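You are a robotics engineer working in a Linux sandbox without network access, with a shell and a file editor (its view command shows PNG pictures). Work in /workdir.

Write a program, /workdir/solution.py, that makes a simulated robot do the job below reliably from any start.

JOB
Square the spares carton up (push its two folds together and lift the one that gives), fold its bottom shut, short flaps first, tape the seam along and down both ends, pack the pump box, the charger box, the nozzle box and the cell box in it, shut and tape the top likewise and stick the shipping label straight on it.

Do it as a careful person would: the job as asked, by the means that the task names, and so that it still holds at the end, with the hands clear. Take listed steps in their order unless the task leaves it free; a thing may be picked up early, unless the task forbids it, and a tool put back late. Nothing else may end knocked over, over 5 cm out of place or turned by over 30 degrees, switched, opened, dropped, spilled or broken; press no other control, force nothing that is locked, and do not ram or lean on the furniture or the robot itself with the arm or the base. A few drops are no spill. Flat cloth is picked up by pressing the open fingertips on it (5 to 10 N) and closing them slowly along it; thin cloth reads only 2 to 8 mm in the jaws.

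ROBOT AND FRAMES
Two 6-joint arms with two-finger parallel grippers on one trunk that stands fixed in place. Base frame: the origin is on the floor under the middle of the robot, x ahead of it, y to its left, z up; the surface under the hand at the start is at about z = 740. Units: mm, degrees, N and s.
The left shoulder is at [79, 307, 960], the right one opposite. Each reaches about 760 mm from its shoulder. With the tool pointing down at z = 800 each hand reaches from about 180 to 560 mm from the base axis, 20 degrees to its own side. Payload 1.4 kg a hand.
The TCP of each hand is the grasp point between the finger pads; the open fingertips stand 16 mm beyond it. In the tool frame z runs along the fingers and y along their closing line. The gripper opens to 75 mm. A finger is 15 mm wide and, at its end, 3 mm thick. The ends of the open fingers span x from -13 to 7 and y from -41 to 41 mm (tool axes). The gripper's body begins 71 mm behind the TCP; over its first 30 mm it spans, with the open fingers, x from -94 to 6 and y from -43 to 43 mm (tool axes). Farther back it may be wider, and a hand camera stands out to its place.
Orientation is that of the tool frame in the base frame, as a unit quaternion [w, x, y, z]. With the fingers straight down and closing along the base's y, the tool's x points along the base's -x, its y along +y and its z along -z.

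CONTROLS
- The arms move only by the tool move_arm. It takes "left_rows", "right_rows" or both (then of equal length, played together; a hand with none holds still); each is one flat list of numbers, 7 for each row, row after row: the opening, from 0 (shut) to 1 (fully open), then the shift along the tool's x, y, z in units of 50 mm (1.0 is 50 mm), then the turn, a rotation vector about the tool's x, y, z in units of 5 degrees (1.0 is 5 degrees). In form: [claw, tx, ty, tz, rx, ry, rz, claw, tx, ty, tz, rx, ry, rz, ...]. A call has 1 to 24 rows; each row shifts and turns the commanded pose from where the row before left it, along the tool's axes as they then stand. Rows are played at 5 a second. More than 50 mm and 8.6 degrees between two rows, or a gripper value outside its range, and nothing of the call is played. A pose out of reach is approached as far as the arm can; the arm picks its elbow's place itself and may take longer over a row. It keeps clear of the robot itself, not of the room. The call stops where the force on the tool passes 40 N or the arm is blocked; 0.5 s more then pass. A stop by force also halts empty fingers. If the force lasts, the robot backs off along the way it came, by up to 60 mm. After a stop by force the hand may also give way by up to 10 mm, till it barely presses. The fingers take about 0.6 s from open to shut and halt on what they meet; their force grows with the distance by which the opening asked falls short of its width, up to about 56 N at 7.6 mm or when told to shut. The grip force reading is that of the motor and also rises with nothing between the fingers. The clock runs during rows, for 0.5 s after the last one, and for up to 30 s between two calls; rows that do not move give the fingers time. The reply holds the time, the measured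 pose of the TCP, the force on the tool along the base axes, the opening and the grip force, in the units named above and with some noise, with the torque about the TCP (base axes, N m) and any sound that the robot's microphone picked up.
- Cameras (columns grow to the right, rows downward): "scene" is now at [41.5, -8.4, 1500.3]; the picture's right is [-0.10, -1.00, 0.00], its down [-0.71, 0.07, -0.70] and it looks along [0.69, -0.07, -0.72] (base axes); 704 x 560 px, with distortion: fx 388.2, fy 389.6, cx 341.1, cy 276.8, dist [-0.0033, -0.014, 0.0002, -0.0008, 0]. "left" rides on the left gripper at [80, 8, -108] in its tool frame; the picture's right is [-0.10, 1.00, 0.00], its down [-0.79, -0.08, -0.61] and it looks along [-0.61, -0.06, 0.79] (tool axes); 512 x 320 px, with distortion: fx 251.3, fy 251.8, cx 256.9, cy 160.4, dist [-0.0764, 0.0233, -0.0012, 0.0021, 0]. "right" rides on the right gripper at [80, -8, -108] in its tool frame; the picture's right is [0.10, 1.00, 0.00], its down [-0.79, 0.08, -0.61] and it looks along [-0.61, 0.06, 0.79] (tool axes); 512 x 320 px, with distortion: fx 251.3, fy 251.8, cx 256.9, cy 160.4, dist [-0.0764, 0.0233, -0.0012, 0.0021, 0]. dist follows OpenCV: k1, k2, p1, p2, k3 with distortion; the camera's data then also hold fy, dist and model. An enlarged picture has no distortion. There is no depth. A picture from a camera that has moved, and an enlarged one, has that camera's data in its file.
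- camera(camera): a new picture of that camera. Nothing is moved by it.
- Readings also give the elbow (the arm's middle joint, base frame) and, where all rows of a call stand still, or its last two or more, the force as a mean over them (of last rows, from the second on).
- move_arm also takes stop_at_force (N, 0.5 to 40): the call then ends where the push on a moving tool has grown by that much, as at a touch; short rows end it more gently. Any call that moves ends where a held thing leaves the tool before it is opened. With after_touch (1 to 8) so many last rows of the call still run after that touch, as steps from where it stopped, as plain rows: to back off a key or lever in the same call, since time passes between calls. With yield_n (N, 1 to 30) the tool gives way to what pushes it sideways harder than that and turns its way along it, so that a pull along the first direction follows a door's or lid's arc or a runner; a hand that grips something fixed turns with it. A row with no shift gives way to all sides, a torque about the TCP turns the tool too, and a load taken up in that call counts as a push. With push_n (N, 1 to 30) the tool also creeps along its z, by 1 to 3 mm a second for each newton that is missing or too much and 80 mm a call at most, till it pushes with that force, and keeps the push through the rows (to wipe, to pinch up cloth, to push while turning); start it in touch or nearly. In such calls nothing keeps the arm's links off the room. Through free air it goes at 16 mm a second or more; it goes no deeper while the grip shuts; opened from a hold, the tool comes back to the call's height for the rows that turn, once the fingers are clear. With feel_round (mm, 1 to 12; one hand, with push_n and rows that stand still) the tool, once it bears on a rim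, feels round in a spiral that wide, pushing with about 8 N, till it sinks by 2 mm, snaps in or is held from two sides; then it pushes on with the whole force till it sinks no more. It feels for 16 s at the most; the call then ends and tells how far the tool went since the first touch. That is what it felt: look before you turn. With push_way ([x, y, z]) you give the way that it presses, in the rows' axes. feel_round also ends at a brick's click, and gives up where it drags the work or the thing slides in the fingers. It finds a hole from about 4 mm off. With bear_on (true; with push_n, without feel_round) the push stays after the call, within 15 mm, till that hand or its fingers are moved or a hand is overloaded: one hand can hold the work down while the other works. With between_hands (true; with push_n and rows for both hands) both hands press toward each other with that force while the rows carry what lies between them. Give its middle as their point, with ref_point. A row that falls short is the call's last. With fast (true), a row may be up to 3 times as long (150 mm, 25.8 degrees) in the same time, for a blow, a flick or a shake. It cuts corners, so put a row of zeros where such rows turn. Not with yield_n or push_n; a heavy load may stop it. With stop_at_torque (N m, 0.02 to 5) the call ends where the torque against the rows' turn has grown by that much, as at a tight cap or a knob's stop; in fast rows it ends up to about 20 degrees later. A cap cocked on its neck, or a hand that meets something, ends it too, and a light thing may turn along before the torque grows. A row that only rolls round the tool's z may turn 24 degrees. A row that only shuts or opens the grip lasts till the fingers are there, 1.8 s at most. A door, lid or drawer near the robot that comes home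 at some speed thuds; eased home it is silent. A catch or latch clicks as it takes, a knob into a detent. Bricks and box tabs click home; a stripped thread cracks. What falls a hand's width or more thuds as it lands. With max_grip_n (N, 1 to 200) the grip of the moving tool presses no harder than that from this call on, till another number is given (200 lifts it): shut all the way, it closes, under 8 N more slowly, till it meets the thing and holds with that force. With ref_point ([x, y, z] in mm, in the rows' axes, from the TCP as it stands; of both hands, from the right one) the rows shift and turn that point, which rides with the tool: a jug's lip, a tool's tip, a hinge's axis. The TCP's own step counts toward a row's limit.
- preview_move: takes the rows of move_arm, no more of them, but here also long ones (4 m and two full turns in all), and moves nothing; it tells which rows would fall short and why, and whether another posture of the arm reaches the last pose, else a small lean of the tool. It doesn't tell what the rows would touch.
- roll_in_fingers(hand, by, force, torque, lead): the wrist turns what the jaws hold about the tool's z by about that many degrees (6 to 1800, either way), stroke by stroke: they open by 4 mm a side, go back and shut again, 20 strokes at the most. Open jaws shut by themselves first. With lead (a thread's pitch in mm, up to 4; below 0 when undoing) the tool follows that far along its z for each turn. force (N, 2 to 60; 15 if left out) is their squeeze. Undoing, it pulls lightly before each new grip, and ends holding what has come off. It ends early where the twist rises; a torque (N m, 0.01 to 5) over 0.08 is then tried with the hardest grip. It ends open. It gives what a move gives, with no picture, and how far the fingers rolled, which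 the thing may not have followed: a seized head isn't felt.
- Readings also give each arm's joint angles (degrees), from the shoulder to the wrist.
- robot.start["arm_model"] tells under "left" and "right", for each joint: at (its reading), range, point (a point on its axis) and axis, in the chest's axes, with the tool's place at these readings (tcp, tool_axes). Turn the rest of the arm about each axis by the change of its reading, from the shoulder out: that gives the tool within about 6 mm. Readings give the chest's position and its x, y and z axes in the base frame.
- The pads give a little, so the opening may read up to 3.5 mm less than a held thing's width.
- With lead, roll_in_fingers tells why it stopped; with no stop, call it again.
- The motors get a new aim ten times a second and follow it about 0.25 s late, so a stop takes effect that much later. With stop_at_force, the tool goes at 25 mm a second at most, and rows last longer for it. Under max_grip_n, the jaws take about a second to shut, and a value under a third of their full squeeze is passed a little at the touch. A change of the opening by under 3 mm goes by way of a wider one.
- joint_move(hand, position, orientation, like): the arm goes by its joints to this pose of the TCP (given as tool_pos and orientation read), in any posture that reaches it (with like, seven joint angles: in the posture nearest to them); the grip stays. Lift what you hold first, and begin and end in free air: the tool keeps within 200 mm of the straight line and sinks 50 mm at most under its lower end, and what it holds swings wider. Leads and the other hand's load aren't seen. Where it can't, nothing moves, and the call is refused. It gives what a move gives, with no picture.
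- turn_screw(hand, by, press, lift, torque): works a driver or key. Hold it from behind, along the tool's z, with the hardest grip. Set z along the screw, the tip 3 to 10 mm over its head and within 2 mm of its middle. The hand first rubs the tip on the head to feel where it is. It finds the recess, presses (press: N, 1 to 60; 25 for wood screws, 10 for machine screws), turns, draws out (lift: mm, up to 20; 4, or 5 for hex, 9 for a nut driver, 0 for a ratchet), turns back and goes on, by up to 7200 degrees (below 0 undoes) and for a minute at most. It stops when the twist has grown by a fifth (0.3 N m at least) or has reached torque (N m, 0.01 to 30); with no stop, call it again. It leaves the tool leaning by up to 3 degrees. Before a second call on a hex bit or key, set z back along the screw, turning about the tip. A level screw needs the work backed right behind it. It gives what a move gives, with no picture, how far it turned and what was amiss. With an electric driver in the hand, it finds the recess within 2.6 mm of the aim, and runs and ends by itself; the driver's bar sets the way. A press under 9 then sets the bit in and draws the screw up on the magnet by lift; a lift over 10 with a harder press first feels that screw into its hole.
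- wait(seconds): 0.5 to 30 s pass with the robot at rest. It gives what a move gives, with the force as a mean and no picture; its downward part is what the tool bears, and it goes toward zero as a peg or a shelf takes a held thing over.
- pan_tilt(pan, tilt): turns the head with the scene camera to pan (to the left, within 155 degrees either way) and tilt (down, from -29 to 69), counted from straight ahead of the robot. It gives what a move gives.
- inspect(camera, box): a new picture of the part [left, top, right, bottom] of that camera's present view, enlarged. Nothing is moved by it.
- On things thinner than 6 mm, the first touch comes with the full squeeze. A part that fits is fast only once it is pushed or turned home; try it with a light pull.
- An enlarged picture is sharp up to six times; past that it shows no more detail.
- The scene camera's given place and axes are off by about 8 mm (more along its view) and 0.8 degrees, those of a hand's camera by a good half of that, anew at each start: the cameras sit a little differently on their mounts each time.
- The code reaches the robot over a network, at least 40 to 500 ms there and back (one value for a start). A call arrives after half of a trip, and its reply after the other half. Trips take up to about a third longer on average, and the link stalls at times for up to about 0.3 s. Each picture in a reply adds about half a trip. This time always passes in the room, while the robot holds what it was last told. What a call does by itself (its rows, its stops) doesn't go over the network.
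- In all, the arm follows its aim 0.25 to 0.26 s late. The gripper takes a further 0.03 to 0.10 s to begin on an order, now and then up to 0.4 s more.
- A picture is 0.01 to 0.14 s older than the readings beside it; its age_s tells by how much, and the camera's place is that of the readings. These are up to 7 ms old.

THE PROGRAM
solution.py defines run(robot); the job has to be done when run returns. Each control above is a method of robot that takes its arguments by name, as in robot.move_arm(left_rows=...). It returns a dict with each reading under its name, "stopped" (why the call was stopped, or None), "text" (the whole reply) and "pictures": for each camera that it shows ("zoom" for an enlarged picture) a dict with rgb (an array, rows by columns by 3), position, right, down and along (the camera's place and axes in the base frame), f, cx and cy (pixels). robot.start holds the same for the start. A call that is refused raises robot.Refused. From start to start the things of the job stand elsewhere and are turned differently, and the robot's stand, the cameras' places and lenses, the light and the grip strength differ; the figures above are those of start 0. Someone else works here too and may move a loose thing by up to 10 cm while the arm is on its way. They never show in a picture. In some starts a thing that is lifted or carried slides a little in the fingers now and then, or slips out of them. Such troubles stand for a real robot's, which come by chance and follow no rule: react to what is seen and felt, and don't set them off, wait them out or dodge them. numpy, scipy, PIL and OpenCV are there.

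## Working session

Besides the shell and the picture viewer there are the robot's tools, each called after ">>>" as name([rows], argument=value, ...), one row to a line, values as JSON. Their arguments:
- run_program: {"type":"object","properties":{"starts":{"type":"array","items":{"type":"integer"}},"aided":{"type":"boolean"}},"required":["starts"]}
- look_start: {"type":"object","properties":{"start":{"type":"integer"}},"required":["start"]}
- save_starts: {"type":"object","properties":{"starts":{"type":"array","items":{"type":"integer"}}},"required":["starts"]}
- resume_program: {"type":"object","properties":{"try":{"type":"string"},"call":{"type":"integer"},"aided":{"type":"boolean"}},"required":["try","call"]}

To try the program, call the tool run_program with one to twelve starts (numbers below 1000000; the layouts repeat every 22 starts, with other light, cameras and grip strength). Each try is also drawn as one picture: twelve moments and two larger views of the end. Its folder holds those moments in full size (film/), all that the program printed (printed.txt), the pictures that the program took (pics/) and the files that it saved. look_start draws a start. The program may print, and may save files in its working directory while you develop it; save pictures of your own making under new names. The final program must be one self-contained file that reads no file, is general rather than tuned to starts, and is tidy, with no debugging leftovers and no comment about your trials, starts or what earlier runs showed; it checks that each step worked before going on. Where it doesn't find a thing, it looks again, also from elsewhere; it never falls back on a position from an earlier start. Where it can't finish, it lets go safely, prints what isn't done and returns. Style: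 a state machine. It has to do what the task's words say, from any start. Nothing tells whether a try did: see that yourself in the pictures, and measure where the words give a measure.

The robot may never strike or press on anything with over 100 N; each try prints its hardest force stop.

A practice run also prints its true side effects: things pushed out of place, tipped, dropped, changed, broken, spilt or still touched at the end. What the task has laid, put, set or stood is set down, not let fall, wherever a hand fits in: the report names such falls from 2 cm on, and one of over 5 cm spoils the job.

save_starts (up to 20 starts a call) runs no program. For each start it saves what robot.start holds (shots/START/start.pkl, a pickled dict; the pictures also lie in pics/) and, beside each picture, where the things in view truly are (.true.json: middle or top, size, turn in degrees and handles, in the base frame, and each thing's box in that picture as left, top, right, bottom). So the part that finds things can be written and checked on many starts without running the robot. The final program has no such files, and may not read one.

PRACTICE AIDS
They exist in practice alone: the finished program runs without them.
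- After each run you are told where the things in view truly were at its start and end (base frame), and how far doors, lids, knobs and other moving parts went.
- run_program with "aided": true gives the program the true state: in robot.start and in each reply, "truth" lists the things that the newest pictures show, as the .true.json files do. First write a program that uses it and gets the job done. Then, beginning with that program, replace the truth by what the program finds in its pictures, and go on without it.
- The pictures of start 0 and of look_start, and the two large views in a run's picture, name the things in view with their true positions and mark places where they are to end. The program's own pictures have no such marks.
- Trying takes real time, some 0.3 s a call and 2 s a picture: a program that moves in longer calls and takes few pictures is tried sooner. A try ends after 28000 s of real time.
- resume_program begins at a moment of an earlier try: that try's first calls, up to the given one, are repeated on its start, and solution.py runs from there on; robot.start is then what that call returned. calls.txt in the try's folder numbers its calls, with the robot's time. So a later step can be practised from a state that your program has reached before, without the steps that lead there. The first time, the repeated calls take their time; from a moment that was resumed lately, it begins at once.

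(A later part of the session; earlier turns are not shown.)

```bash
cd /workdir; sed -n 1,660p src/6_job.py
```

```text
# ---------------------------------------------------------------------------------------------- the job

PARKED = vec(-75, -25, 140, 0, 90, 0)  # both arms stand aside like this, out of the head camera's way
TABLE = Block(vec(600, 0, TABLE_Z - 40), EYE, vec(430, 1200, 40))
ROOMY = 6.0  # a plan that costs more than this is not tried
CARRY_YAW, TAPING_YAW = 2.0, 33.0  # how the carton is turned for lifting it, and for taping it
SELF_GUARD = 36.0  # how much farther the robot itself keeps a forearm from the other hand
MOST_VISITS = 25
CREASE_HEIGHTS = (8.5, 7.0, 9.5, 5.5)  # of the right fingertip over the table, when its corner meets the crease
RUN_UP = {"left": 0.0, "right": 32.0}  # from where each fingertip is set down to where it squeezes the flat carton
FOLD_SHARES = (0, 0.1, 0.21, 0.34, 0.5, 0.67, 0.84, 1)
STEPS = ("square the carton up", "fold the bottom shut", "tape the bottom", "pack the boxes", "fold the top shut",
         "tape the top", "stick the label on")
AFTER_TROUBLE = {"pop_open": "square", "raise_walls": "square", "overbend": "square", "tape": "put_gun_down"}
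Held = namedtuple("Held", "name grip origin")

# Where each box is set down: how far across the carton, and on what height. The first two are then pushed to
# the walls, where the hand itself is too wide to set them.
LANES = {"pump": (10, 0), "charger": (-22, 0), "nozzle": (5, -2), "cell": (5, 26)}
WRIST_LANE = -26.0  # the hand leans so that the wrist keeps to this lane, with its motor short of the far flap
LABEL_ASIDE = 43.0  # from the seam
PINCH = 17.0  # how much of the label lies between the fingers

# The roller's way over the carton: its place along the seam and above the top, the gun's forward tilt,
# and the roller's push along the seam and upward.
IN_SIGHT = [(-160, 80, 10, 0, 0)]
AT_THE_START = [(-160, -50, -25, 0, 0)]
UP_THE_END = [(-132, up, -25, 5.2, 0) for up in (-50, -50, -33, -16)]
ON_TO_THE_TOP = [(-140, -6, -25, 0, 0), (-140, 21, -22, 0, 0), (-108, 23, -8, 0, 0), (-108, 11, 0, 0, -5),
                 (-108, 11, 0, 0, -7.5), (-80, 11, 0, 0, -7.5), (-50, 11, 0, 0, -7.5)]
ALONG_THE_TOP = [(-15, 11, 0, 0, -7.5), (20, 11, 5, 0, -7.5), (55, 11, 15, 0, -7.5), (85, 11, 29, 0, -7.5),
                 (105, 11, 41, 0, -7)]
OVER_THE_END = [(110, 17, 45, 0, 0), (143, 15, 50, 0, 0), (144, -13, 53, 0, 0)]
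DOWN_THE_END = [(132, up, 53, -5.2, 0) for up in (-13, -13, -32, -50)]
CUTTING = [(133, -50, 45, -4, 0), (135, -50, 35, -3, 0), (138, -50, 25, -2, 0)]
OFF_THE_END = [(150, -44, 30, 0, 0), (170, 0, 30, 0, 0), (160, 60, 20, 0, 0)]


class Roller:
    """Takes the gun's roller over a carton, and learns on the way where that really is."""

    def __init__(self, body, carton, grip=TAPING_GRIP):
        self.body, self.arm, self.carton, self.grip = body, body.right, carton, grip
        self.shift = np.zeros(3)  # from where the carton is seen to where it is felt, in its own axes
        self.aim_off = np.zeros(3)  # what makes up for the arm's sag and friction

    def path(self, stations):
        """The arm's joints for some stations, without and with the push."""
        arm, carton, free, pressing = self.arm, self.carton, [], []
        for along, up, tilt, *push in stations:
            axes = taping_axes(carton.along, tilt)
            roller = carton.top + carton.axes @ (vec(0, along, up) + self.shift + self.aim_off)
            free.append(arm.joints(*self.grip.tool_pose(roller - axes @ ROLLER, axes)))
            pressing.append(free[-1] + arm.give(free[-1], roller, carton.axes @ vec(0, *push)))
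        return np.array(free), np.array(pressing)

    def go(self, stations):
        """Goes through stations; tells whether tape was heard being laid."""
        self.body.sounds, touches = "", 0
        for station in stations:
            free, pressing = self.path([station])
            self.body.move({self.arm: self.arm.bearing(free) + pressing - free}, pace=8.0, settle=1)
            centre, axes = self.grip.thing_pose(*self.arm.pose())
            miss = (centre + axes @ ROLLER - self.carton.top) @ self.carton.axes - vec(0, *station[:2]) - self.shift
            pushing = np.sign(vec(0, *station[3:]))
            touches += pushing.any()
            if miss @ pushing < 18:  # else it has run over an edge
                self.shift += (0.8 if touches < 3 else 0.25) * miss * np.abs(pushing)
            self.aim_off -= 0.5 * miss.clip(-12, 12) * (pushing == 0)
            self.trace(station)
            if np.abs(miss * (pushing == 0)).max() > 28:
                raise Trouble("the gun is held up")
        return "rip" in self.body.sounds

    def trace(self, station):
        pass


class InTheWay(Trouble):
    """The gun or a box lies where the hands, given as balls, have to go."""

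    def __init__(self, name, balls):
        super().__init__(f"the {name} is in the way")
        self.name, self.balls = name, balls


class Job:
    """The state machine: each state does one step and names the next."""

    def __init__(self, robot):
        self.body = Body(robot)
        self.left, self.right = self.body.arms
        self.eyes = Eyes(self.body)
        self.carton = self.gun_home = self.label = self.leaflet = self.table = self.spot = None
        self.lying = {}  # the gun and the boxes, as long as they lie on the table
        self.lost = set()  # those of them that have to be looked for anew
        self.packed = {}
        self.label_slant = 0.0  # how the fingers are turned on the label
        self.held = {}  # for each hand that holds something
        self.rest = dict.fromkeys(self.body.arms, PARKED)
        self.to_do = list(STEPS)
        self.visits = Counter()

    def run(self):
        state = self.start
        while state:
            state = self.step(state)

    def step(self, state):
        """Runs one state. After trouble the hands come clear and the state looks and tries again."""
        name = state.__name__
        self.visits[name] += 1
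        if self.visits[name] > MOST_VISITS:
            return self.give_up()
        try:
            if self.lying and state != self.survey:
                self.look_round()
                self.lay_leftovers()
            try:
                return state()
            except InTheWay as trouble:
                print(f"{name}: {trouble}")
                self.make_way(trouble.name, trouble.balls)
                return state
        except (Trouble, self.body.robot.Refused) as trouble:
            print(f"{name}: {trouble}")
            self.come_clear()
            return getattr(self, AFTER_TROUBLE.get(name, name))

    def done(self, step):
        self.to_do = list(STEPS[STEPS.index(step) + 1:])

    def give_up(self):
        """Lays down what the hands hold and tells what is left undone."""
        for arm, held in list(self.held.items()):
            try:
                self.lay(arm, held.origin, check=False)
            except Trouble as trouble:
                print(f"the {held.name} is still in the {arm.name} hand: {trouble}")
        self.come_clear()
        print("Not done: " + "; ".join(self.to_do))

    def come_clear(self):
        """Takes the push off, draws the hands back and parks them; what has slipped from them counts as lost."""
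        for arm, held in list(self.held.items()):
            if arm.width < held.grip.width - 6:
                self.forget(arm)
                self.lying[held.name] = held.origin
                self.lost.add(held.name)
        busy = [arm for arm in self.body.arms if np.abs(arm.told - self.rest[arm]).max() > 8]
        for arm in busy:
            self.body.reset(arm)
        for arm in busy:
            try:
                back = UP - arm.pose()[1][:, 2]
                self.body.move({arm: arm.bearing(arm.nudged(arm.read, back * 30))}, pace=10.0)
                self.park(arm)
            except Trouble as trouble:
                print(f"the {arm.name} arm did not come clear: {trouble}")

    def lay_leftovers(self):
        """Lays down what a hand was carrying when trouble came."""
        if self.left in self.held:
            name, _, origin = self.held[self.left]
            self.ferry(name, lambda places: np.linalg.norm(places.centre - origin.centre, axis=-1) / 200)
        if self.right in self.held and self.held[self.right].name != "gun":
            self.lay(self.right, self.held[self.right].origin)
            self.park()
        if self.right in self.held and self.held[self.right].grip in CARRYING_GRIPS:
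            self.move_gun(self.gun_rest())

    # ---- the room, and getting about in it

    def room(self, but=None):
        """Everything that stands about, apart from the carton and from the thing named."""
        beside = Block(vec(500, self.table[1, 1] + 325, TABLE_Z), EYE, vec(330, 300, 50))  # whatever lies next to the table
        blocks = [TABLE, beside] + leaflet_blocks(*self.leaflet) + [feeder_block(self.label)]
        return blocks + [block for name, thing in self.lying.items() if name != but for block in blocks_of(thing)]

    def need_room(self, plans, limit=ROOMY, but=None):
        """Makes sure that plans are roomy enough to be tried."""
        gaps = {name: min(arm.clearance(plan.free, blocks_of(thing), opening=0).min() for arm, plan in plans.items())
                for name, thing in self.lying.items() if name != but}
        tightest = min(gaps, key=gaps.get, default=None)
        if tightest and gaps[tightest] < (4 if total_cost(plans) < limit else 12) and self.may_move(tightest):
            raise InTheWay(tightest, thinned(np.vstack([arm.balls(plan.free, 0)[0] for arm, plan in plans.items()])))
        if total_cost(plans) > limit:
            raise Trouble("no room for the hands")

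    def may_move(self, name):
        return self.visits["moving the " + name] < 3 and not self.held

    def travel(self, arm, goal, but=None, pace=40.0):
        """Takes one arm to goal through free air."""
        other = self.body.other(arm)
        blocks = self.room(but) + self.carton.blocks()
        way = arm.route(goal, blocks, other.balls()[0])
        if way is None:
            raise Trouble(f"no way for the {arm.name} arm")
        self.body.move({arm: arm.bearing(way)}, pace=pace if arm.load is NO_LOAD else 25.0)

    def approach(self, arm, goal):
        """Takes one arm close to the things, and makes sure that none has been moved meanwhile."""
        self.travel(arm, goal)
        for name in self.eyes.missing(self.lying | {"carton": self.carton}):
            raise Trouble(f"the {name} is no longer where it was")

    def look_round(self):
        for name in self.lost.union(self.eyes.missing(self.lying | {"carton": self.carton})):
            self.look_at(name)
            self.lost.discard(name)

    def look_at(self, name, loose=()):
        """Finds the carton, the gun or a box where it is now; loose names the flaps to be measured."""
        if name == "carton":
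            standing = isinstance(self.carton, Carton)
            self.carton = self.eyes.carton(self.carton, loose) if standing else self.eyes.tube(self.carton)
            return self.carton
        if name == "gun":
            self.lying[name] = self.eyes.gun(self.lying.get(name))
        else:
            others = [self.carton] + [self.lying[key] for key in self.lying if key == "gun"]
            self.lying[name] = self.eyes.box(name, self.lying.get(name), others)
        return self.lying[name]

    def park(self, *arms):
        """An empty hand goes aside; one that holds something goes back to where it lifted that."""
        for arm in arms or self.body.arms:
            if np.abs(arm.told - self.rest[arm]).max() > 8:
                self.travel(arm, self.rest[arm])

    def backed_off(self, arm, q, away, blocks, opening=None):
        """The roomiest posture a little way back from a touch."""
        back = -arm.pose(q)[1][:, 2]
        shifts = [unit(way) * far for way in (away, away + back, away + UP, away + back + UP, 3 * away + back)
                  for far in (18, 30, 45)]
        choices = np.array([move(q, shift) for move in (arm.shifted, arm.nudged) for shift in shifts])
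        gained, bent = (arm.tip(choices) - arm.tip(q)) @ away, np.abs(choices - q).max(1)
        return choices[np.argmin(arm.cost(choices, choices, blocks, opening=opening) + 3 * np.exp(-gained / 6) + bent / 300)]

    def pair(self, what, left, right, left_choices=None, right_choices=None, swivel=(24, 24)):
        """Plans both hands' touches so that they keep clear of each other; whichever first is better."""
        jobs = {self.left: (left, left_choices, swivel[0]), self.right: (right, right_choices, swivel[1])}
        best = None
        for first, second in (self.body.arms, self.body.arms[::-1]):
            touches, choices, turn_limit = jobs[first]
            plans = {first: first.plan(touches, choices, swivel=turn_limit)}
            others = [thinned(first.balls(q, touch.opening)[0]) for q, touch in zip(plans[first].free, touches)]
            touches, choices, turn_limit = jobs[second]
            plans[second] = second.plan(touches, choices, others, turn_limit)
            if best is None or total_cost(plans) < total_cost(best):
                best = plans
            if total_cost(best) < 1:
                break
        self.what = what
        return best

    def note(self, what, plans):
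        pass

    def engage(self, plans, away=(), but=None):
        """Brings the hands to just short of their first touch, then on to it."""
        self.note(getattr(self, "what", ""), plans); self.what = ""
        self.need_room(plans, but=but)
        for arm, plan in plans.items():
            touch = plan.touches[0]
            arm.opening = arm.width = touch.opening
            way = away[arm] if arm in away else -touch.into
            self.approach(arm, self.backed_off(arm, plan.free[0], way, touch.blocks, touch.opening))
        self.body.move({arm: plan.free[0] for arm, plan in plans.items()}, pace=8.0)

    def play(self, plans, what, steps=None, pace=8.0):
        """Makes the planned touches, or those of them that steps numbers, one after the other."""
        for k in steps or range(len(next(iter(plans.values())).free)):
            aims = {}
            for arm, plan in plans.items():
                arm.opening, give = plan.touches[k].opening, plan.pressing[k] - plan.free[k]
                aims[arm] = plan.free[k] + give / max(1, abs(give[3]) / arm.wrist_room(give))
            self.body.move(aims, pace=pace)
            self.trace(what, k)

    def let_go(self, away):
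        """Takes the push off and backs each hand off, in the direction given for it."""
        self.body.move({arm: arm.read for arm in away}, pace=10.0, settle=1)
        blocks = self.room() + self.carton.blocks()
        self.body.move({arm: self.backed_off(arm, arm.told, way, blocks) for arm, way in away.items()}, pace=10.0)

    def feel_table(self, postures):
        """Sets the fingertips on the table; tells the postures in which they rest there."""
< truncated lines 290-400 >
...e(self, tube, aside, but=None):
        """The fingertips lead with their lower corners: a push that misses the creases only locks the walls."""
        room = self.room(but)[1:] + [TABLE._replace(centre=TABLE.centre - UP * 2)]
        first, last = (self.at_the_folds(tube, aside, *numbers, room) for numbers in ((0, 17), (60, 3)))
        plans = {}
        for arm, slants, rolls in ((self.left, (22, 28, 33), (15, 25)), (self.right, (28, 35), (5, 15, 25))):
            way, choices = first[arm].into, []
            for slant, roll, forward, sign in itertools.product(slants, rolls, range(0, 46, 5), (1, -1)):
                fingers = turn(tube.along, -forward) @ (way * math.tan(math.radians(slant)) - UP)
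                choices.append(tool_axes(fingers, way * sign) @ yawed(-arm.side * roll))
            run_up = first[arm]._replace(point=first[arm].point - way * RUN_UP[arm.name])
            plans[arm] = arm.plan([run_up, first[arm], last[arm]], np.array(choices), swivel=0)
        return plans

    def pop_open(self):
        """The left fingertip stands on the table; the right one pushes the carton against it and lifts its fold."""
        tube, body, left, right, options = self.carton.bent(0, -10), self.body, self.left, self.right, []
        for but, aside in itertools.product([None] + list(filter(self.may_move, self.lying)), (0, -34, 34, -68, 68)):
            if not options or min(option[0] for option in options) > 2.5 + 2 * bool(but):
                plans = self.plan_squeeze(tube, aside, but)
                options.append((total_cost(plans) + 2 * bool(but), aside, plans))
        _, aside, plans = min(options, key=lambda option: option[0])
        self.note("pop %d" % aside, plans)
        self.need_room(plans, 2 * ROOMY)
        for arm, plan in plans.items():
            arm.opening = 0.0
            self.approach(arm, arm.shifted(plan.free[0], UP * 40))
        resting = self.feel_table({arm: plan.free[0] for arm, plan in plans.items()})
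        height = right.tip()[2] + CREASE_HEIGHTS[self.visits["squeezing"] % len(CREASE_HEIGHTS)]
        higher = height - TABLE_Z - CREASE_HEIGHTS[0]
        self.visits["squeezing"] += 1
        self.lost.update(BOX_SIZES)

        def posture(angle, squeeze, back=0.0):
            touches = self.at_the_folds(tube, aside, angle, squeeze)
            lift = touches[right]._replace(point=touches[right].point + UP * higher - tube.along * back)
            return {left: resting[left] + left.give(resting[left], left.tip(resting[left]), touches[left].force),
                    right: right.touching(lift, right.pose(plans[right].free[0])[1])[1]}

        def go_through(angles, squeezes, pace):
            steps = [posture(*numbers) for numbers in zip(angles, squeezes)]
            body.move({arm: [step[arm] for step in steps] for arm in plans}, pace=pace, jolts=0)
            self.trace("pop", angles[-1], max(squeezes), body.span(), right.tip()[2] - height)
            return body.span()

        for _ in range(3):
            body.move(posture(0, 0, RUN_UP["right"]), pace=6.0, settle=1)
            go_through((0, 0), (0, 3), 5.0)
            miss = height - right.tip()[2]
            if abs(miss) < 1.3:
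                break
            higher += 0.7 * np.clip(miss, -4, 4)
        flat = go_through((0, 0), (6, 9), 6.0)
        if flat < 2 * (HALF_LENGTH + HALF_WIDTH) - 30:
            raise Trouble("a finger has slipped off its fold")
        for hardest in (14, 20):
            angles = range(0, 31, 6)
            if go_through(angles, np.interp(angles, (12, 30), (hardest, 11)), 12.0) < flat - 6:
                break
            go_through((15, 0), (9, 9), 12.0)
        else:
            go_through((0,), (0,), 10.0)
            raise Trouble("the creases do not give")
        for angle, squeeze in ((36, 11.0), (42, 10.0), (48, 9.0), (54, 8.0), (60, 3.0)):
            if right.push(right.tip()) @ unit(self.left.tip() - right.tip()) < 0.6 * squeeze:
                break
            go_through((angle,), (squeeze,), 10.0)
        go_through((min(60, angle + 9),), (3,), 12.0)
        body.wait(4)
        go_through((20,), (0,), 10.0)
        self.carton = tube.bent(20)
        body.move({left: left.shifted(resting[left], UP * 12), right: right.told}, pace=10.0, settle=0)
        body.move({arm: arm.shifted(arm.told, UP * 25 + tube.along * arm.side * 35) for arm in plans}, pace=10.0)
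        self.park()
        return self.square

    def stop_at_foot(self, tubes, aside):
        """The touches of the left fingertip as a stop at the foot of the walls, while they pass through tubes."""
        touches = []
        for tube in tubes:
            steep = np.interp(tube.angle, (40, 60), (0, 1))
            foot = tube.foot + tube.along * (HALF_LENGTH + 1) + tube.ahead * aside + UP * 2 + tube.slope() * 9 * steep
            touches.append(Touch(foot, -tube.along, -tube.along * 2 - UP * 2.5 * (1 - steep), self.room() + tube.blocks()))
        return touches

    def raise_walls(self):
        """The edge of the right fingers pushes the top fold toward the left finger, till the walls lean over that.

        Where the boxes leave the left hand too little room, it shoves the carton away from them meanwhile.
        """
        tube, room = self.carton, self.room()
        angles = np.linspace(tube.angle - 4, 112, 9)
        pushes = [turn(tube.ahead, max(-23, 8 - 0.42 * angle)) @ tube.along for angle in angles]

        def plan(shove, aside):
            tubes = [tube.bent(angle, np.interp(angle, (45, 100), (0, shove))) for angle in angles]
            options = []
            for forward in (0, 15, 30, 45):
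                downs = [turn(push, -forward) @ np.cross(push, tube.ahead) for push in pushes]
                edge = []
                for bent, push, down in zip(tubes, pushes, downs):
                    fold = bent.on_wall(-1, 2 * HALF_WIDTH + CARD / 2)[0] + tube.ahead * aside
                    tip = fold + down * np.clip(fold[2] - TABLE_Z - 12, 8, 28) - push * 6
                    edge.append(Touch(tip, np.zeros(3), push * (2.5 if bent.angle < 60 else 1.8), room, how=ANYHOW))
                choices = [tool_axes(down, np.cross(down, push))[None] for push, down in zip(pushes, downs)]
                options.append((self.right.plan(edge, choices).cost + forward / 200, edge, choices))
            _, edge, choices = min(options, key=lambda option: option[0])
            return self.pair("raise", self.stop_at_foot(tubes, aside), edge, None, choices), tubes

        plans, tubes = roomiest(plan, itertools.product((30, 70, 110), (0, -34, 34)))
        self.engage(plans, {self.right: UP * 0.5 - tube.along})
        self.play(plans, "raise")
        self.body.wait(6)
        back = [self.right.shifted(q, tubes[-1].foot - bent.foot) for q, bent in zip(plans[self.right].free, tubes)
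                if bent.angle > 70][::-1]
        self.body.move({self.left: [plans[self.left].free[-1]] * len(back), self.right: back}, pace=8.0)
        self.carton = tubes[-1].bent(60)
        self.let_go({self.left: tube.along, self.right: UP * 0.5 - tube.along})
        self.park()
        return self.square

    def square(self):
        """Chooses the next step by how far the carton stands open."""
        tube = self.look_at("carton")
        if tube.angle > 85 or tube.shut:
            return self.stand
        return self.pop_open if tube.angle < 5 else self.raise_walls if tube.angle < 45 else self.overbend

    def overbend(self):
        """The right fingers straddle the top fold and bend the walls so far past square that they spring back to it.

        Once the walls lean over, pressing down bends them on, and the left finger is no longer needed as a stop.
        """
        tube, room = self.carton, self.room()
        angles = [tube.angle, *np.linspace(tube.angle, 103, 5), 114, 125, 135, 135, 122, 108, 94]
        downs = [0, *np.linspace(0.5, 4, 5), 4, 4, 4, 7, 2, 1, 0]
        pushes = [0, 1.5, 2, 2, 2, 1.5, 1, 1, 1, 2, 0, 0, 0]

        def plan(shove, aside):
            shoves = np.interp(range(len(angles)), (1, 5), (0, shove))
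            tubes, fork, choices = [tube.bent(*numbers) for numbers in zip(angles, shoves)], [], []
            for bent, down, push in zip(tubes, downs, pushes):
                on_wall = bent.on_wall(-1, 2 * HALF_WIDTH - 29)[0] + tube.ahead * aside
                on_top = bent.foot + bent.slope() * 2 * HALF_WIDTH - tube.along * (HALF_LENGTH - 29) + UP * CARD / 2
                across = on_top + tube.ahead * aside - on_wall
                into = unit(np.cross(across, tube.ahead))
                fork.append(Touch(on_wall + across / 2, into, tube.along * push - UP * down, room + bent.blocks(),
                                  np.linalg.norm(across) + (0 if fork else 16), how=ANYHOW))
                choices.append(np.array([tool_axes(turn(across, forward) @ into, across * sign)
                                         for forward in range(-60, 61, 10) for sign in (1, -1)]))
            stop = self.stop_at_foot(tubes[:6] + tubes[5:6] * 7, aside)
            return self.pair("square", stop, fork, None, choices, (24, 11)), tubes

        to_the_spot = np.clip(tube.foot[1] - self.work_spot()[1], -60, 0)
        plans, tubes = roomiest(plan, itertools.product(to_the_spot + vec(0, 30, 60, 90), (0, -30, 30)))
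        self.engage(plans)
        self.play(plans, "square", range(6))
        self.carton = tubes[5]
        del plans[self.left]
        self.let_go({self.left: tube.along})
        self.park(self.left)
        self.play(plans, "square", range(6, 10))
        self.body.wait(6)
        self.play(plans, "square", range(10, 13))
        self.carton = tubes[-1]
        self.let_go({self.right: UP - tube.along})
        self.park()
        return self.square

    def plan_carry(self, start, end, rolls, ends):
        """Holds the carton by its end walls and moves it from start to end, rolling it about its length.

        start and end are (middle, yaw); ends tells how far it reaches below and above its middle at roll 0.
        The left hand's open fingertips turn it; the right hand's shut ones are the pivot.
        """
        count = 2 + int(max(abs(rolls[1] - rolls[0]) / 15, abs(end[1] - start[1]) / 12))
        poses = [(start[0], start[1], rolls[0])]
        for share in np.linspace(0, 1, count):
            roll = rolls[0] + (rolls[1] - rolls[0]) * share
            c, s = cos_sin(roll)
            middle = start[0] + (end[0] - start[0]) * share
            middle[2] = TABLE_Z + max(ends[0] * c, -ends[1] * c) + (HALF_WIDTH + CARD / 2) * abs(s) + 20
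            poses.append((middle, start[1] + (end[1] - start[1]) * share, roll))
        poses.append((end[0] - UP * 3, end[1], rolls[1]))
        spins = [across + off for across in (90, 270) for off in range(-45, 46, 15)]
        spin, tilt = np.array(list(itertools.product(spins, range(-40, 41, 8)))).T
        room, touches, choices = self.room(), {self.left: [], self.right: []}, []
        for middle, yaw, roll in poses:
            axes = yawed(yaw) @ turn(LEFT, roll)
            hull = Block(middle + axes[:, 2] * (ends[1] - ends[0]) / 2, axes,
                         vec(HALF_WIDTH, HALF_LENGTH, sum(ends) / 2) + CARD / 2)
            for arm, opening in ((self.left, 72.0), (self.right, 0.0)):
                into = -axes[:, 1] * arm.side
                touches[arm].append(Touch(middle - into * hull.half[1], into, into * 6.5 + UP * 0.6, room + [hull],
                                          opening, how=GRIPPING))
            choices.append(axes @ turn(LEFT, spin) @ turn(UP, tilt) @ tool_axes(-LEFT, UP))
        return self.pair("carry", touches[self.left], touches[self.right], choices, swivel=(8, 24))

    def carry(self, plans, result):
        self.engage(plans)
        for k in range(len(plans[self.left].free)):
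            self.play(plans, "carry", [k], pace=10.0)
            if not 215 < self.body.span() < 285:
                raise Trouble("the carton is not between the hands")
        self.carton = result
        self.body.move({arm: plan.free[-1] for arm, plan in plans.items()}, pace=8.0)
        self.let_go({arm: result.along * arm.side for arm in plans})
        self.park()

    def stand(self):
        """Rolls the lying carton's near end up."""
        tube = self.look_at("carton")
        if not tube.shut:
            self.done("square the carton up")
            self.spot = self.work_spot()
        result = Carton(*self.spot, CARRY_YAW, not tube.shut)
        self.carry(self.plan_carry((tube.middle(), tube.yaw), (result.centre, result.yaw), (-90, 0),
                                    (HALF_HEIGHT + FLAP * result.stilts, HALF_HEIGHT + FLAP)), result)
        return self.pack if tube.shut else self.fold_short

    def lay_down(self):
        """Rolls the taped bottom away from the robot, which is half of turning the carton over."""
        carton = self.look_at("carton")
        if abs(carton.yaw - CARRY_YAW) > 8:
            self.swivel_carton(CARRY_YAW)
            return self.lay_down
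        result = Tube(*self.spot, CARRY_YAW, 90, shut=True)
        self.carry(self.plan_carry((carton.centre, carton.yaw), (result.middle(), result.yaw), (0, 90),
                                    (HALF_HEIGHT + FLAP, HALF_HEIGHT)), result)
        return self.square

    def fetch_back(self):
        """Lifts the standing carton back to its spot if it has strayed from that; tells whether it has."""
        carton = self.carton
        if np.linalg.norm(carton.centre[:2] - self.spot) < 45 or self.visits["fetching the carton back"] >= 6:
            return False
        self.visits["fetching the carton back"] += 1
        if abs(carton.yaw - CARRY_YAW) > 12:
            self.swivel_carton(CARRY_YAW)
        else:
            result = carton.moved(*self.spot, CARRY_YAW)
            self.carry(self.plan_carry((carton.centre, carton.yaw), (result.centre, result.yaw), (0, 0),
                                       (carton.centre[2] - TABLE_Z, HALF_HEIGHT + FLAP)), result)
        return True

    def fold_pair(self, sides, up, moment, angle):
        """Folds two facing flaps inward together, so that their pushes cancel; tells whether neither was caught.

        A flap that is ahead of the other is the weaker one, so it is pushed nearer its hinge.
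        """
        carton, room = self.carton, self.room()
        sides = dict(zip(self.body.arms, sides))
        least = min(carton.flaps[side] for side in sides.values())
        ups = {side: max(38, up - 0.6 * (carton.flaps[side] - least)) for side in sides.values()}

        def plan(aside):
            touches = {arm: [] for arm in sides}
            for share in FOLD_SHARES:
                bent = carton.folded(**{side: carton.flaps[side] + (angle - carton.flaps[side]) * share for side in ups})
                for arm, side in sides.items():
                    point, into = bent.on_flap(side, ups[side], aside)
```

```bash
cd /workdir; sed -n 288,400p src/6_job.py
```

```text
    def feel_table(self, postures):
        """Sets the fingertips on the table; tells the postures in which they rest there."""
        down = {arm: arm.shifted(q, UP * (TABLE_Z + 2 - arm.tip(q)[2])) for arm, q in postures.items()}
        self.body.move({arm: arm.shifted(q, UP * 12) for arm, q in down.items()}, pace=10.0, settle=0)
        self.body.move({arm: q + arm.give(q, arm.pose(q)[0], -UP * 2.5) for arm, q in down.items()}, pace=3.0)
        self.trace("table", *(arm.tip()[2] for arm in down))
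        return {arm: arm.read for arm in down}

    # ---- the states

    def start(self):
        """Parks the hands, shut, where they hide nothing."""
        self.body.move({arm: arm.told for arm in self.body.arms}, settle=0)
        for arm in self.body.arms:
            self.body.reset(arm)
            arm.opening = 0.0
        self.body.move(dict.fromkeys(self.body.arms, PARKED), pace=40.0)
        return self.survey

    def survey(self):
        """Finds everything on the table; anew after each stage of the calibration."""
        self.leaflet, self.table = self.eyes.table()
        self.label = self.eyes.label(self.label)
        for name in ("carton", "gun", *BOX_SIZES):
            self.look_at(name)
        if not self.eyes.sightings:
            return self.calibrate_in_air
        if not any(sighting[-1] for sighting in self.eyes.sightings):
            return self.calibrate_on_table
        return self.square

    def calibrate_in_air(self):
        """Shows each hand's fingertips to the camera in many postures."""
        chance = np.random.default_rng(self.visits["calibrate_in_air"])
        for arm in self.body.arms:
            low, high = vec(300, -220 + 200 * arm.side, 890), vec(600, 240 + 120 * arm.side, 1000)
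            self.show(arm, self.postures_in_sight(arm, chance.uniform(low, high, (3000, 3)), 50), 14, False)
        if self.eyes.calibrate() < 18:
            raise Trouble("the camera and the arms do not agree")
        return self.survey

    def calibrate_on_table(self):
        """Shows the fingertips as they rest on the table, which ties the camera and the arms to its height."""
        chance, (near, far) = np.random.default_rng(self.visits["calibrate_on_table"]), self.table
        spots = np.column_stack([chance.uniform(near + 20, far - 20, (90000, 2)), np.full((90000, 2), (TABLE_Z, 0))])
        spots = spots[gaps_to_blocks(spots, self.room()[1:] + self.carton.blocks()) > 25, :3]
        for arm in self.body.arms:
            self.show(arm, self.postures_in_sight(arm, spots, 16, 55), 4, True)
        self.eyes.calibrate()
        return self.survey

    def postures_in_sight(self, arm, tips, berth, steepest=0):
        """Roomy postures with the fingertips at some of these points, where the camera sees them from the side."""
        axes = arm.any_axes(arm.base + AHEAD)
        axes = axes[-axes[:, 2, 2] >= cos_sin(steepest)[1]]
        swing = np.degrees(np.arctan2(*(tips - arm.base).T[1::-1]))
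        axes = yawed(swing) @ axes[np.random.default_rng(0).integers(len(axes), size=len(tips))]
        q, sight = arm.joints(tips - axes @ FINGERTIP, axes), unit(self.eyes.wide.place - tips)
        able = (arm.play_left(q) > 12) & (q[:, 3] > -35) & (np.abs((sight * axes[..., 2]).sum(1)) < 0.72)
        q, tips, sight = q[able][:2500], tips[able][:2500], sight[able][:2500]
        balls, need = arm.balls(q, 0.0)
        apart = np.linalg.norm(np.cross(balls[..., :3] - tips[:, None], sight[:, None]), axis=-1) - balls[..., 3]
        q = q[(apart[:, need > 0.6].min(1) > 24) & (arm.clearance(q, [TABLE]) > 14)]
        return q[arm.berth(q, self.room()[1:] + self.carton.blocks(), self.body.other(arm).balls()[0]) > berth]

    def show(self, arm, postures, count, on_table):
        """Gathers count sightings of the fingertips, in postures as unlike each other as may be."""
        picks = [0][:len(postures)]
        while len(picks) < min(2 * count, len(postures)):
            picks.append(cdist(postures * JOINT_TRAVEL, postures[picks] * JOINT_TRAVEL).min(1).argmax())
        first, spare, seen = list(postures[picks[:count]]), list(postures[picks[count:]]), 0
        while seen < count and first + spare:
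            q = first.pop(cdist([arm.read], first).argmin()) if first else spare.pop(0)
            if on_table:
                self.approach(arm, arm.shifted(q, UP * 40))
                seen += self.sink(arm, q) and self.eyes.sight(arm, True)
                self.body.move({arm: arm.shifted(q, UP * 40)})
            else:
                self.travel(arm, q)
                seen += self.eyes.sight(arm)
        self.park(arm)

    def sink(self, arm, q):
        """Lowers the fingertips from above q until they sink no further; tells whether that happened."""
        height = math.inf
        for depth in range(0, 31, 7):
            self.body.move({arm: arm.shifted(q, -UP * depth)}, pace=6.0)
            if height - arm.tip()[2] < 2:
                return True
            height = arm.tip()[2]
        return False

    def work_spot(self, but=None):
        """Where the carton is to stand: short of the leaflet, between the boxes (but one) and the gun."""
        x = np.clip(420, self.leaflet[0] - 235, self.leaflet[0] - 195)
        for y in range(-150, -330, -10):
            ring = Carton(x, y, TAPING_YAW, True).blocks()
            corners = np.vstack([box_corners(self.lying[name]) for name in BOX_SIZES if name != but])
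            if gaps_to_blocks(np.column_stack([corners, 0 * corners[:, 0]]), ring).min() > 25 \
                    and y + 100 < corners[:, 1].min():
                break
        return vec(x, y)

    def at_the_folds(self, tube, aside, angle, squeeze, room=()):
        """The touches that push the folds together while the right one is lifted to angle."""
        fold = tube.foot + tube.along * (HALF_LENGTH - 1) + tube.ahead * aside - UP
        lifted = tube.bent(angle).on_wall(-1, 168)[0] + tube.ahead * aside + UP * CREASE_HEIGHTS[0]
        line = unit(fold - lifted)
        hold = -tube.along * squeeze * (line @ tube.along) - UP * np.clip(squeeze * 0.5, 1.5, 8)
        return {self.left: Touch(fold, -tube.along, hold, room, how=ANYHOW),
                self.right: Touch(lifted, tube.along, line * squeeze, room, how=ANYHOW)}

    def plan_squeeze(self, tube, aside, but=None):
```

```bash
cd /workdir; sed -n 660,1000p src/6_job.py
```

```text
                    point, into = bent.on_flap(side, ups[side], aside)
                    force = into * moment / ups[side] * 1000 * min(1, 0.15 + share * 4)
                    touches[arm].append(Touch(point, into, force, room + bent.blocks()))
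            return self.pair("fold", touches[self.left], touches[self.right]), aside

        plans, _ = roomiest(plan, zip((0, 30, -30)))
        self.engage(plans)
        done, caught = self.press_along(plans)
        if FOLD_SHARES[done] == 1:
            self.body.wait(5)
        self.body.move({arm: plan.free[done // 2:done + 1][::-1] for arm, plan in plans.items()}, pace=10.0)
        self.carton = carton.folded(**{side: max(carton.flaps[side], 0.6 * angle * FOLD_SHARES[done]) for side in ups})
        self.let_go({arm: -plan.touches[done // 2].into for arm, plan in plans.items()})
        self.park()
        return not caught

    def press_along(self, plans):
        """Plays touches, pushing harder where a fingertip lags and bringing it back where it slides.

        Tells the last touch that was tried, and whether a fingertip was held up there.
        """
        extra, aim_off = dict.fromkeys(plans, 0.0), dict.fromkeys(plans, np.zeros(3))
        for k in range(1, len(plans[self.left].free)):
            for _ in range(4):
                aims, lags, slides = {}, [], []
                for arm, plan in plans.items():
                    touch = plan.touches[k]
                    give = arm.give(plan.free[k], touch.point, touch.force + touch.into * extra[arm])
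                    aims[arm] = arm.nudged(plan.free[k], aim_off[arm]) + give / max(1, abs(give[3]) / arm.wrist_room(give, 12))
                self.body.move(aims, pace=8.0)
                for arm, plan in plans.items():
                    miss, into = arm.tip(plan.free[k]) - arm.tip(), plan.touches[k].into
                    slide = miss - into * (miss @ into)
                    extra[arm] = np.clip(extra[arm] + miss @ into / 5, -3, 6)
                    aim_off[arm] = (aim_off[arm] + 0.7 * slide).clip(-22, 22)
                    lags.append(miss @ into)
                    slides.append(np.linalg.norm(slide))
                self.trace("fold", k, *lags, *slides)
                if max(lags) < 6 and max(slides) < 6:
                    break
            if max(lags) > 15 or max(slides) > 18:
                break
        return k, max(lags) > 15

    def fold_short(self):
        carton = self.look_at("carton", SHORT_FLAPS)
        if self.fetch_back():
            return self.fold_short
        if min(carton.flaps[side] for side in SHORT_FLAPS) < 45:
            self.fold_pair(SHORT_FLAPS, 60, 0.22, 110)
            return self.fold_short
        return self.crease_short

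    def crease_short(self):
        """Pinches a short flap against its wall, far past shut, so that it springs back to shut."""
        carton = self.look_at("carton", SHORT_FLAPS)
        springy = [(arm, side) for arm, side in zip(self.body.arms, SHORT_FLAPS) if carton.flaps[side] < 82]
        if not springy:
            return self.fold_long
        arm, side = springy[0]
        middle, out, half = carton.hinge(side)
        choices = []
        for lean, forward, sign in itertools.product((15, 20, 25, 30), range(-60, 61, 10), (1, -1)):
            c, s = cos_sin(lean)
            closing = -out * c + UP * s
            choices.append(tool_axes(turn(closing, forward) @ (-out * s - UP * c), closing * sign))
        first = min(carton.flaps[side], 85)
        stages = [(first, 58, 75), ((first + 107) / 2, 58, 70), (107, 55, 62), (125, 51, 50), (137, 47, 40),
                  (152, 42, 24)]
        best = None
        for aside, sign in itertools.product((0, 25, 45), (1, -1)):
            touches = []
            for angle, up, opening in stages:
                bent = carton.folded(**{side: angle})
                blocks = self.room() + [block for block, name in zip(bent.blocks(), list(SIDES) * 2) if name != side]
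                touches.append(Touch(bent.on_flap(side, up, aside)[0], -UP, -UP * 3, blocks, opening, sign, ANYHOW))
            plan = arm.plan(touches, np.array(choices[sign < 0::2]), swivel=0)
            if best is None or plan.cost + aside / 200 < best[0]:
                best = plan.cost + aside / 200, plan
        plan = best[1]
        self.what = "crease"
        self.engage({arm: plan})
        self.play({arm: plan}, "crease", pace=6.0)
        self.body.wait(6)
        for k in (3, 1):
            arm.opening = plan.touches[k].opening
            self.body.move({arm: plan.free[k]}, pace=8.0)
        self.carton = carton.folded(**{side: 90})
        self.body.move({arm: arm.shifted(arm.told, -arm.pose(plan.free[0])[1][:, 2] * 50)})
        self.park(arm)
        return self.crease_short

    def fold_long(self):
        """Turns the carton to where both hands have room for taping, and folds the long flaps."""
        carton = self.look_at("carton", LONG_FLAPS)
        if self.fetch_back():
            return self.fold_long
        if self.plan_taping(carton)[0] > 2:
            yaws = np.arange(22, 44, 2.5)
            costs = [min(self.plan_taping(carton.moved(*self.swivel_goal(), yaw))[0], 50) for yaw in yaws]
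            best = yaws[1 + np.convolve(costs, (1, 2, 1), "valid").argmin()]
            if abs(best - carton.yaw) > 3 + self.visits["fold_long"] / 4:
                self.swivel_carton(best)
                return self.fold_long
        if min(carton.flaps[side] for side in LONG_FLAPS) < 38:
            if self.fold_pair(LONG_FLAPS, 64, 0.52, 84):
                return self.fold_long
            print("a long flap catches on a short one")
            self.look_at("carton", LONG_FLAPS)
            self.swivel_carton(CARRY_YAW)
            self.carton = self.carton.folded(**dict.fromkeys(SHORT_FLAPS, 66))
            return self.crease_short
        self.done("fold the bottom shut" if carton.stilts else "fold the top shut")
        return self.fetch_gun

    def swivel_goal(self):
        """As near its spot as the carton gets by being pushed lengthwise."""
        centre, along = self.carton.centre[:2], self.carton.along[:2]
        return centre + along * np.clip((self.spot - centre) @ along, -50, 50)

    def swivel_carton(self, yaw):
        """Turns the carton on the table by pushing its end walls near opposite corners."""
        carton, room, touches = self.carton, self.room(), {self.left: [], self.right: []}
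        shift, yaw = self.swivel_goal() - carton.centre[:2], yaw + np.clip((yaw - carton.yaw) / 8, -3, 3)
        for share in np.linspace(0, 1, 4):
            moved = carton.moved(*(carton.centre[:2] + shift * share), carton.yaw + (yaw - carton.yaw) * share)
            for arm in touches:
                into = -moved.along * arm.side
                point = moved.centre - into * (HALF_LENGTH + CARD / 2) + UP * 22
                point -= moved.across * arm.side * math.copysign(52, yaw - carton.yaw)
                touches[arm].append(Touch(point, into, into * 0.3, room + moved.blocks()))
        plans = self.pair("swivel", touches[self.left], touches[self.right])
        self.engage(plans)
        self.play(plans, "swivel")
        self.carton = moved
        self.let_go({arm: moved.along * arm.side for arm in plans})
        self.park()

    # ---- taking things up and putting them down

    def grip_cost(self, arm, name, thing, grip):
        """How tight it is to take or lay a thing there (or at each of many places) with that grip."""
        q = arm.joints(*grip.tool_pose(thing.centre, thing.axes))
        both = np.array([q, arm.shifted(q, UP * 50)])
        return arm.cost(both, both, self.room(name) + self.carton.blocks(), opening=grip.width + 26).max(0)

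    def take(self, arm, name, grip):
        thing = self.lying[name]
        q = arm.joints(*grip.tool_pose(thing.centre, thing.axes))
        arm.opening = arm.width = grip.width + 26
        self.approach(arm, arm.shifted(q, UP * 50))
        self.body.trim(arm, q)
        self.close_on(arm, Held(name, grip, thing))
        del self.lying[name]
        if name == "gun":
            self.gun_home = self.gun_home or thing
        self.rest[arm] = arm.shifted(q, UP * 25)
        self.body.move({arm: arm.bearing(self.rest[arm])}, pace=8.0)

    def close_on(self, arm, held):
        opening = arm.opening
        self.body.grip(arm, 0.0, 200 if held.name == "gun" else 35)
        self.trace("grip", held.name, arm.width)
        if not -4.5 < arm.width - held.grip.width < 3:
            self.body.grip(arm, opening)
            self.lost.update({held.name} & set(self.lying))
            raise Trouble(f"the {held.name} is not between the fingers")
        self.held[arm], arm.load = held, held.grip.load

    def forget(self, arm):
        self.rest[arm], arm.load = PARKED, NO_LOAD
        return self.held.pop(arm)

    def release(self, arm, play):
        self.body.grip(arm, self.forget(arm).grip.width + play)

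    def lay(self, arm, place, check=True):
        """Sets what a hand holds down on the table."""
        name, grip, _ = self.held[arm]
        q = arm.joints(*grip.tool_pose(place.centre, place.axes))
        (self.approach if check else self.travel)(arm, arm.shifted(q, UP * 25))
        self.trace("load", name)
        self.body.move({arm: [arm.bearing(q), arm.shifted(q, -UP * 3)]}, pace=5.0)
        self.release(arm, 26)
        self.lying[name] = place
        self.body.move({arm: arm.shifted(q, UP * 50)})

    # ---- packing

    def pack(self):
        """Puts the next box into the carton; the left hand brings it nearer first if need be."""
        name = next((name for name in BOX_SIZES if name not in self.packed), None)
        if name is None:
            self.done("pack the boxes")
            return self.fold_short
        self.look_at("carton")
        if self.fetch_back():
            return self.pack
        box, grips = self.look_at(name), self.packing_grips(name)
        grip = min(grips, key=lambda grip: self.grip_cost(self.right, name, box, grip))
        if self.grip_cost(self.right, name, box, grip) > 2:
            self.bring_nearer(name, grips)
            return self.pack
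        self.take(self.right, name, grip)
        way = self.way_in(grip, self.lane(name))
        self.approach(self.right, way[0])
        self.set_in(name, way, self.go_in(way))
        return {"pump": self.centre_pump, "charger": self.make_room}.get(name, self.pack)

    def bring_nearer(self, name, grips):
        """Lays a box where the right hand can take it, or else takes away the one that lies there."""
        if self.ferry(name, lambda places: np.min([self.grip_cost(self.right, name, places, grip) for grip in grips], 0)):
            return
        others = [other for other in self.lying if other not in (name, "gun") and self.may_move(other)]
        if not others:
            raise Trouble(f"no way to bring the {name} box nearer")
        nearest = min(others, key=lambda other: np.linalg.norm(self.lying[other].centre - self.right.base))
        raise InTheWay(nearest, vec(*self.right.base[:2], TABLE_Z, 520)[None])

    def packing_grips(self, name):
        return [box_grip(BOX_SIZES[name] / 2, 0, side, 14 if name in ("nozzle", "cell") else 20) for side in (1, -1)]

    def lane(self, name):
        across, height = LANES[name]
        x, y, _ = self.carton.centre + self.carton.across * across
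        return box_block(name, x, y, self.carton.yaw + 90, TABLE_Z + 2 * CARD + height)

    def leaning(self, place):
        """A box's place in the carton, tipped on its near edge as the leaning hand holds it there."""
        across = (place.centre - self.carton.centre) @ self.carton.across
        lean = math.degrees(math.atan2(across - WRIST_LANE, HAND[0]))
        return Block(place.centre + UP * place.half[1] * abs(cos_sin(lean)[1]),
                     turn(self.carton.along, -lean) @ place.axes, place.half)

    def way_in(self, grip, place):
        """The roomiest way down between the flaps to a box's place, which may be reached either way round."""
        arm, carton, place, options = self.right, self.carton, self.leaning(place), []
        blocks = self.room() + carton.blocks()
        outward = np.cross(place.centre - arm.base, UP)
        highest = carton.top[2] + FLAP + 45 - place.centre[2]
        heights = np.append(np.linspace(highest, 48, 6), (28, 10, 0))
        inward = -carton.across * ((place.centre - carton.centre) @ carton.across)
        centres = place.centre + heights[:, None] * UP + np.interp(heights, (48, 80), (0, 0.5))[:, None] * inward
        for end_for_end, lean in itertools.product((0, 180), (0, 12, 24)):
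            axes = turn(outward, np.interp(heights, (highest / 2, highest), (0, lean))) @ place.axes
            way = arm.joints(*grip.tool_pose(centres, axes @ yawed(end_for_end)))
            cost = arm.cost(way[:-1], way[:-1], blocks, opening=grip.width).max()
            options.append((cost + lean / 100 + abs(way[-1, 5]) / 100, way))
        cost, way = min(options, key=lambda option: option[0])
        self.note("in", {arm: Plan(way, way, (), cost)})
        if cost > ROOMY:
            raise Trouble("no way into the carton")
        return way

    def go_in(self, way):
        """Goes down to where the hand is still clear of the packed boxes; tells how it has to be aimed off there."""
        self.body.move({self.right: self.right.bearing(way[:-4])}, pace=12.0, settle=0)
        return self.body.trim(self.right, way[-4])

    def go_down(self, way, offset):
        """Goes the rest of the way in, and makes sure that nothing held the hand up."""
        arm = self.right
        self.body.move({arm: arm.bearing(arm.shifted(way[-3:-1], offset))}, pace=6.0)
        miss = arm.pose(way[-2])[0] - arm.pose()[0]
        self.trace("down", str(offset), str(miss))
        if miss[2] > -6:
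            self.body.move({arm: arm.shifted(arm.told, miss.clip(-4, 4) * (1, 1, 0))}, pace=6.0, settle=1)
            self.body.move({arm: arm.shifted(arm.told, UP * (min(miss[2], 3) - 12))}, pace=5.0)
        self.trace("down", str(arm.pose()[0] - arm.pose(way[-1])[0]))
        if arm.pose()[0][2] > arm.pose(way[-1])[0][2] + 7:
            self.come_out(way)
            raise Trouble("something is in the way inside the carton")

    def come_out(self, way):
        arm = self.right
        self.body.move({arm: arm.shifted(arm.told, UP * 28)}, pace=7.0, settle=0)
        self.body.move({arm: arm.bearing(way[-4::-1])}, pace=12.0, settle=0)

    def set_in(self, name, way, offset):
        self.go_down(way, offset)
        self.trace("set", name)
        self.release(self.right, 10 if name == "nozzle" else 16)
        self.packed[name] = self.lane(name)
        self.come_out(way)
        self.park(self.right)

    def centre_pump(self):
        """The pump box, the longest, must lie midway, out of the sweep of both short flaps."""
        arm, carton = self.right, self.look_at("carton")
        grip = self.packing_grips("pump")[0]
        pump, goal = self.eyes.packed_box("pump", self.packed["pump"], carton), self.lane("pump")
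        if pump is None:
            raise Trouble("the pump box is not to be seen in the carton")
        self.packed["pump"] = pump
        across, along, _ = (pump.centre - goal.centre) @ carton.axes
        twist = wrap(heading(pump.axes[:, 0]) - heading(goal.axes[:, 0]), 180)
        self.trace("pump", across, along, twist)
        patience = 0.5 * self.visits["centre_pump"]
        if abs(along) < 2 + patience and abs(twist) < 4 + patience and abs(across) < 7 + patience:
            return self.make_room
        way = self.way_in(grip, pump._replace(centre=pump.centre - carton.along * along / 2))
        arm.opening = arm.width = grip.width + 24
        self.travel(arm, way[0])
        offset = self.go_in(way)
        self.go_down(way, offset)
        self.close_on(arm, Held("pump", grip, pump))
        place, axes = arm.pose()
        shift = (goal.centre - pump.centre) * (1, 1, 0)
        way[-4:] = arm.joints(place + shift + vec(48, 28, 10, 0)[:, None] * UP, yawed(-twist) @ axes)
        self.body.move({arm: arm.bearing(arm.shifted(arm.read, offset + UP * 20))}, pace=6.0, settle=0)
        self.set_in("pump", way, self.body.trim(arm, way[-3]))
        return self.centre_pump

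    def make_room(self):
        """The fingers go down beside the box packed last and open, which pushes it to the nearer wall."""
        arm, carton = self.right, self.look_at("carton")
        name = list(self.packed)[-1]
        lane, width = LANES[name][0], BOX_SIZES[name][1]
        outward = carton.across * np.sign(lane)
        beside = self.lane(name)._replace(centre=self.lane(name).centre - outward * (width / 2 + 13))
        way = self.way_in(self.packing_grips(name)[0], beside)
        arm.opening = arm.width = 0.0
        self.travel(arm, way[0])
        self.go_down(way, self.go_in(way))
        place, axes = arm.pose(arm.told)
        stroke = HALF_WIDTH - 45 - width - (beside.centre - carton.centre) @ outward
        for share in np.linspace(0, 1, 9)[1:]:
            arm.opening = 66 * share
            swing = turn(np.cross(outward, UP), math.degrees(stroke * share / HAND[0]))
            self.body.move({arm: arm.joints(place + outward * stroke * share, swing @ axes)}, settle=1)
        arm.opening = 40.0
        self.body.move({arm: arm.told})
        self.trace("set", name)
        self.come_out(way)
        self.park(arm)
        return self.pack

    def make_way(self, name, balls):
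        """Lays a thing where it is clear of some balls and of the carton."""
        self.visits["moving the " + name] += 1
        if name == "gun":
```

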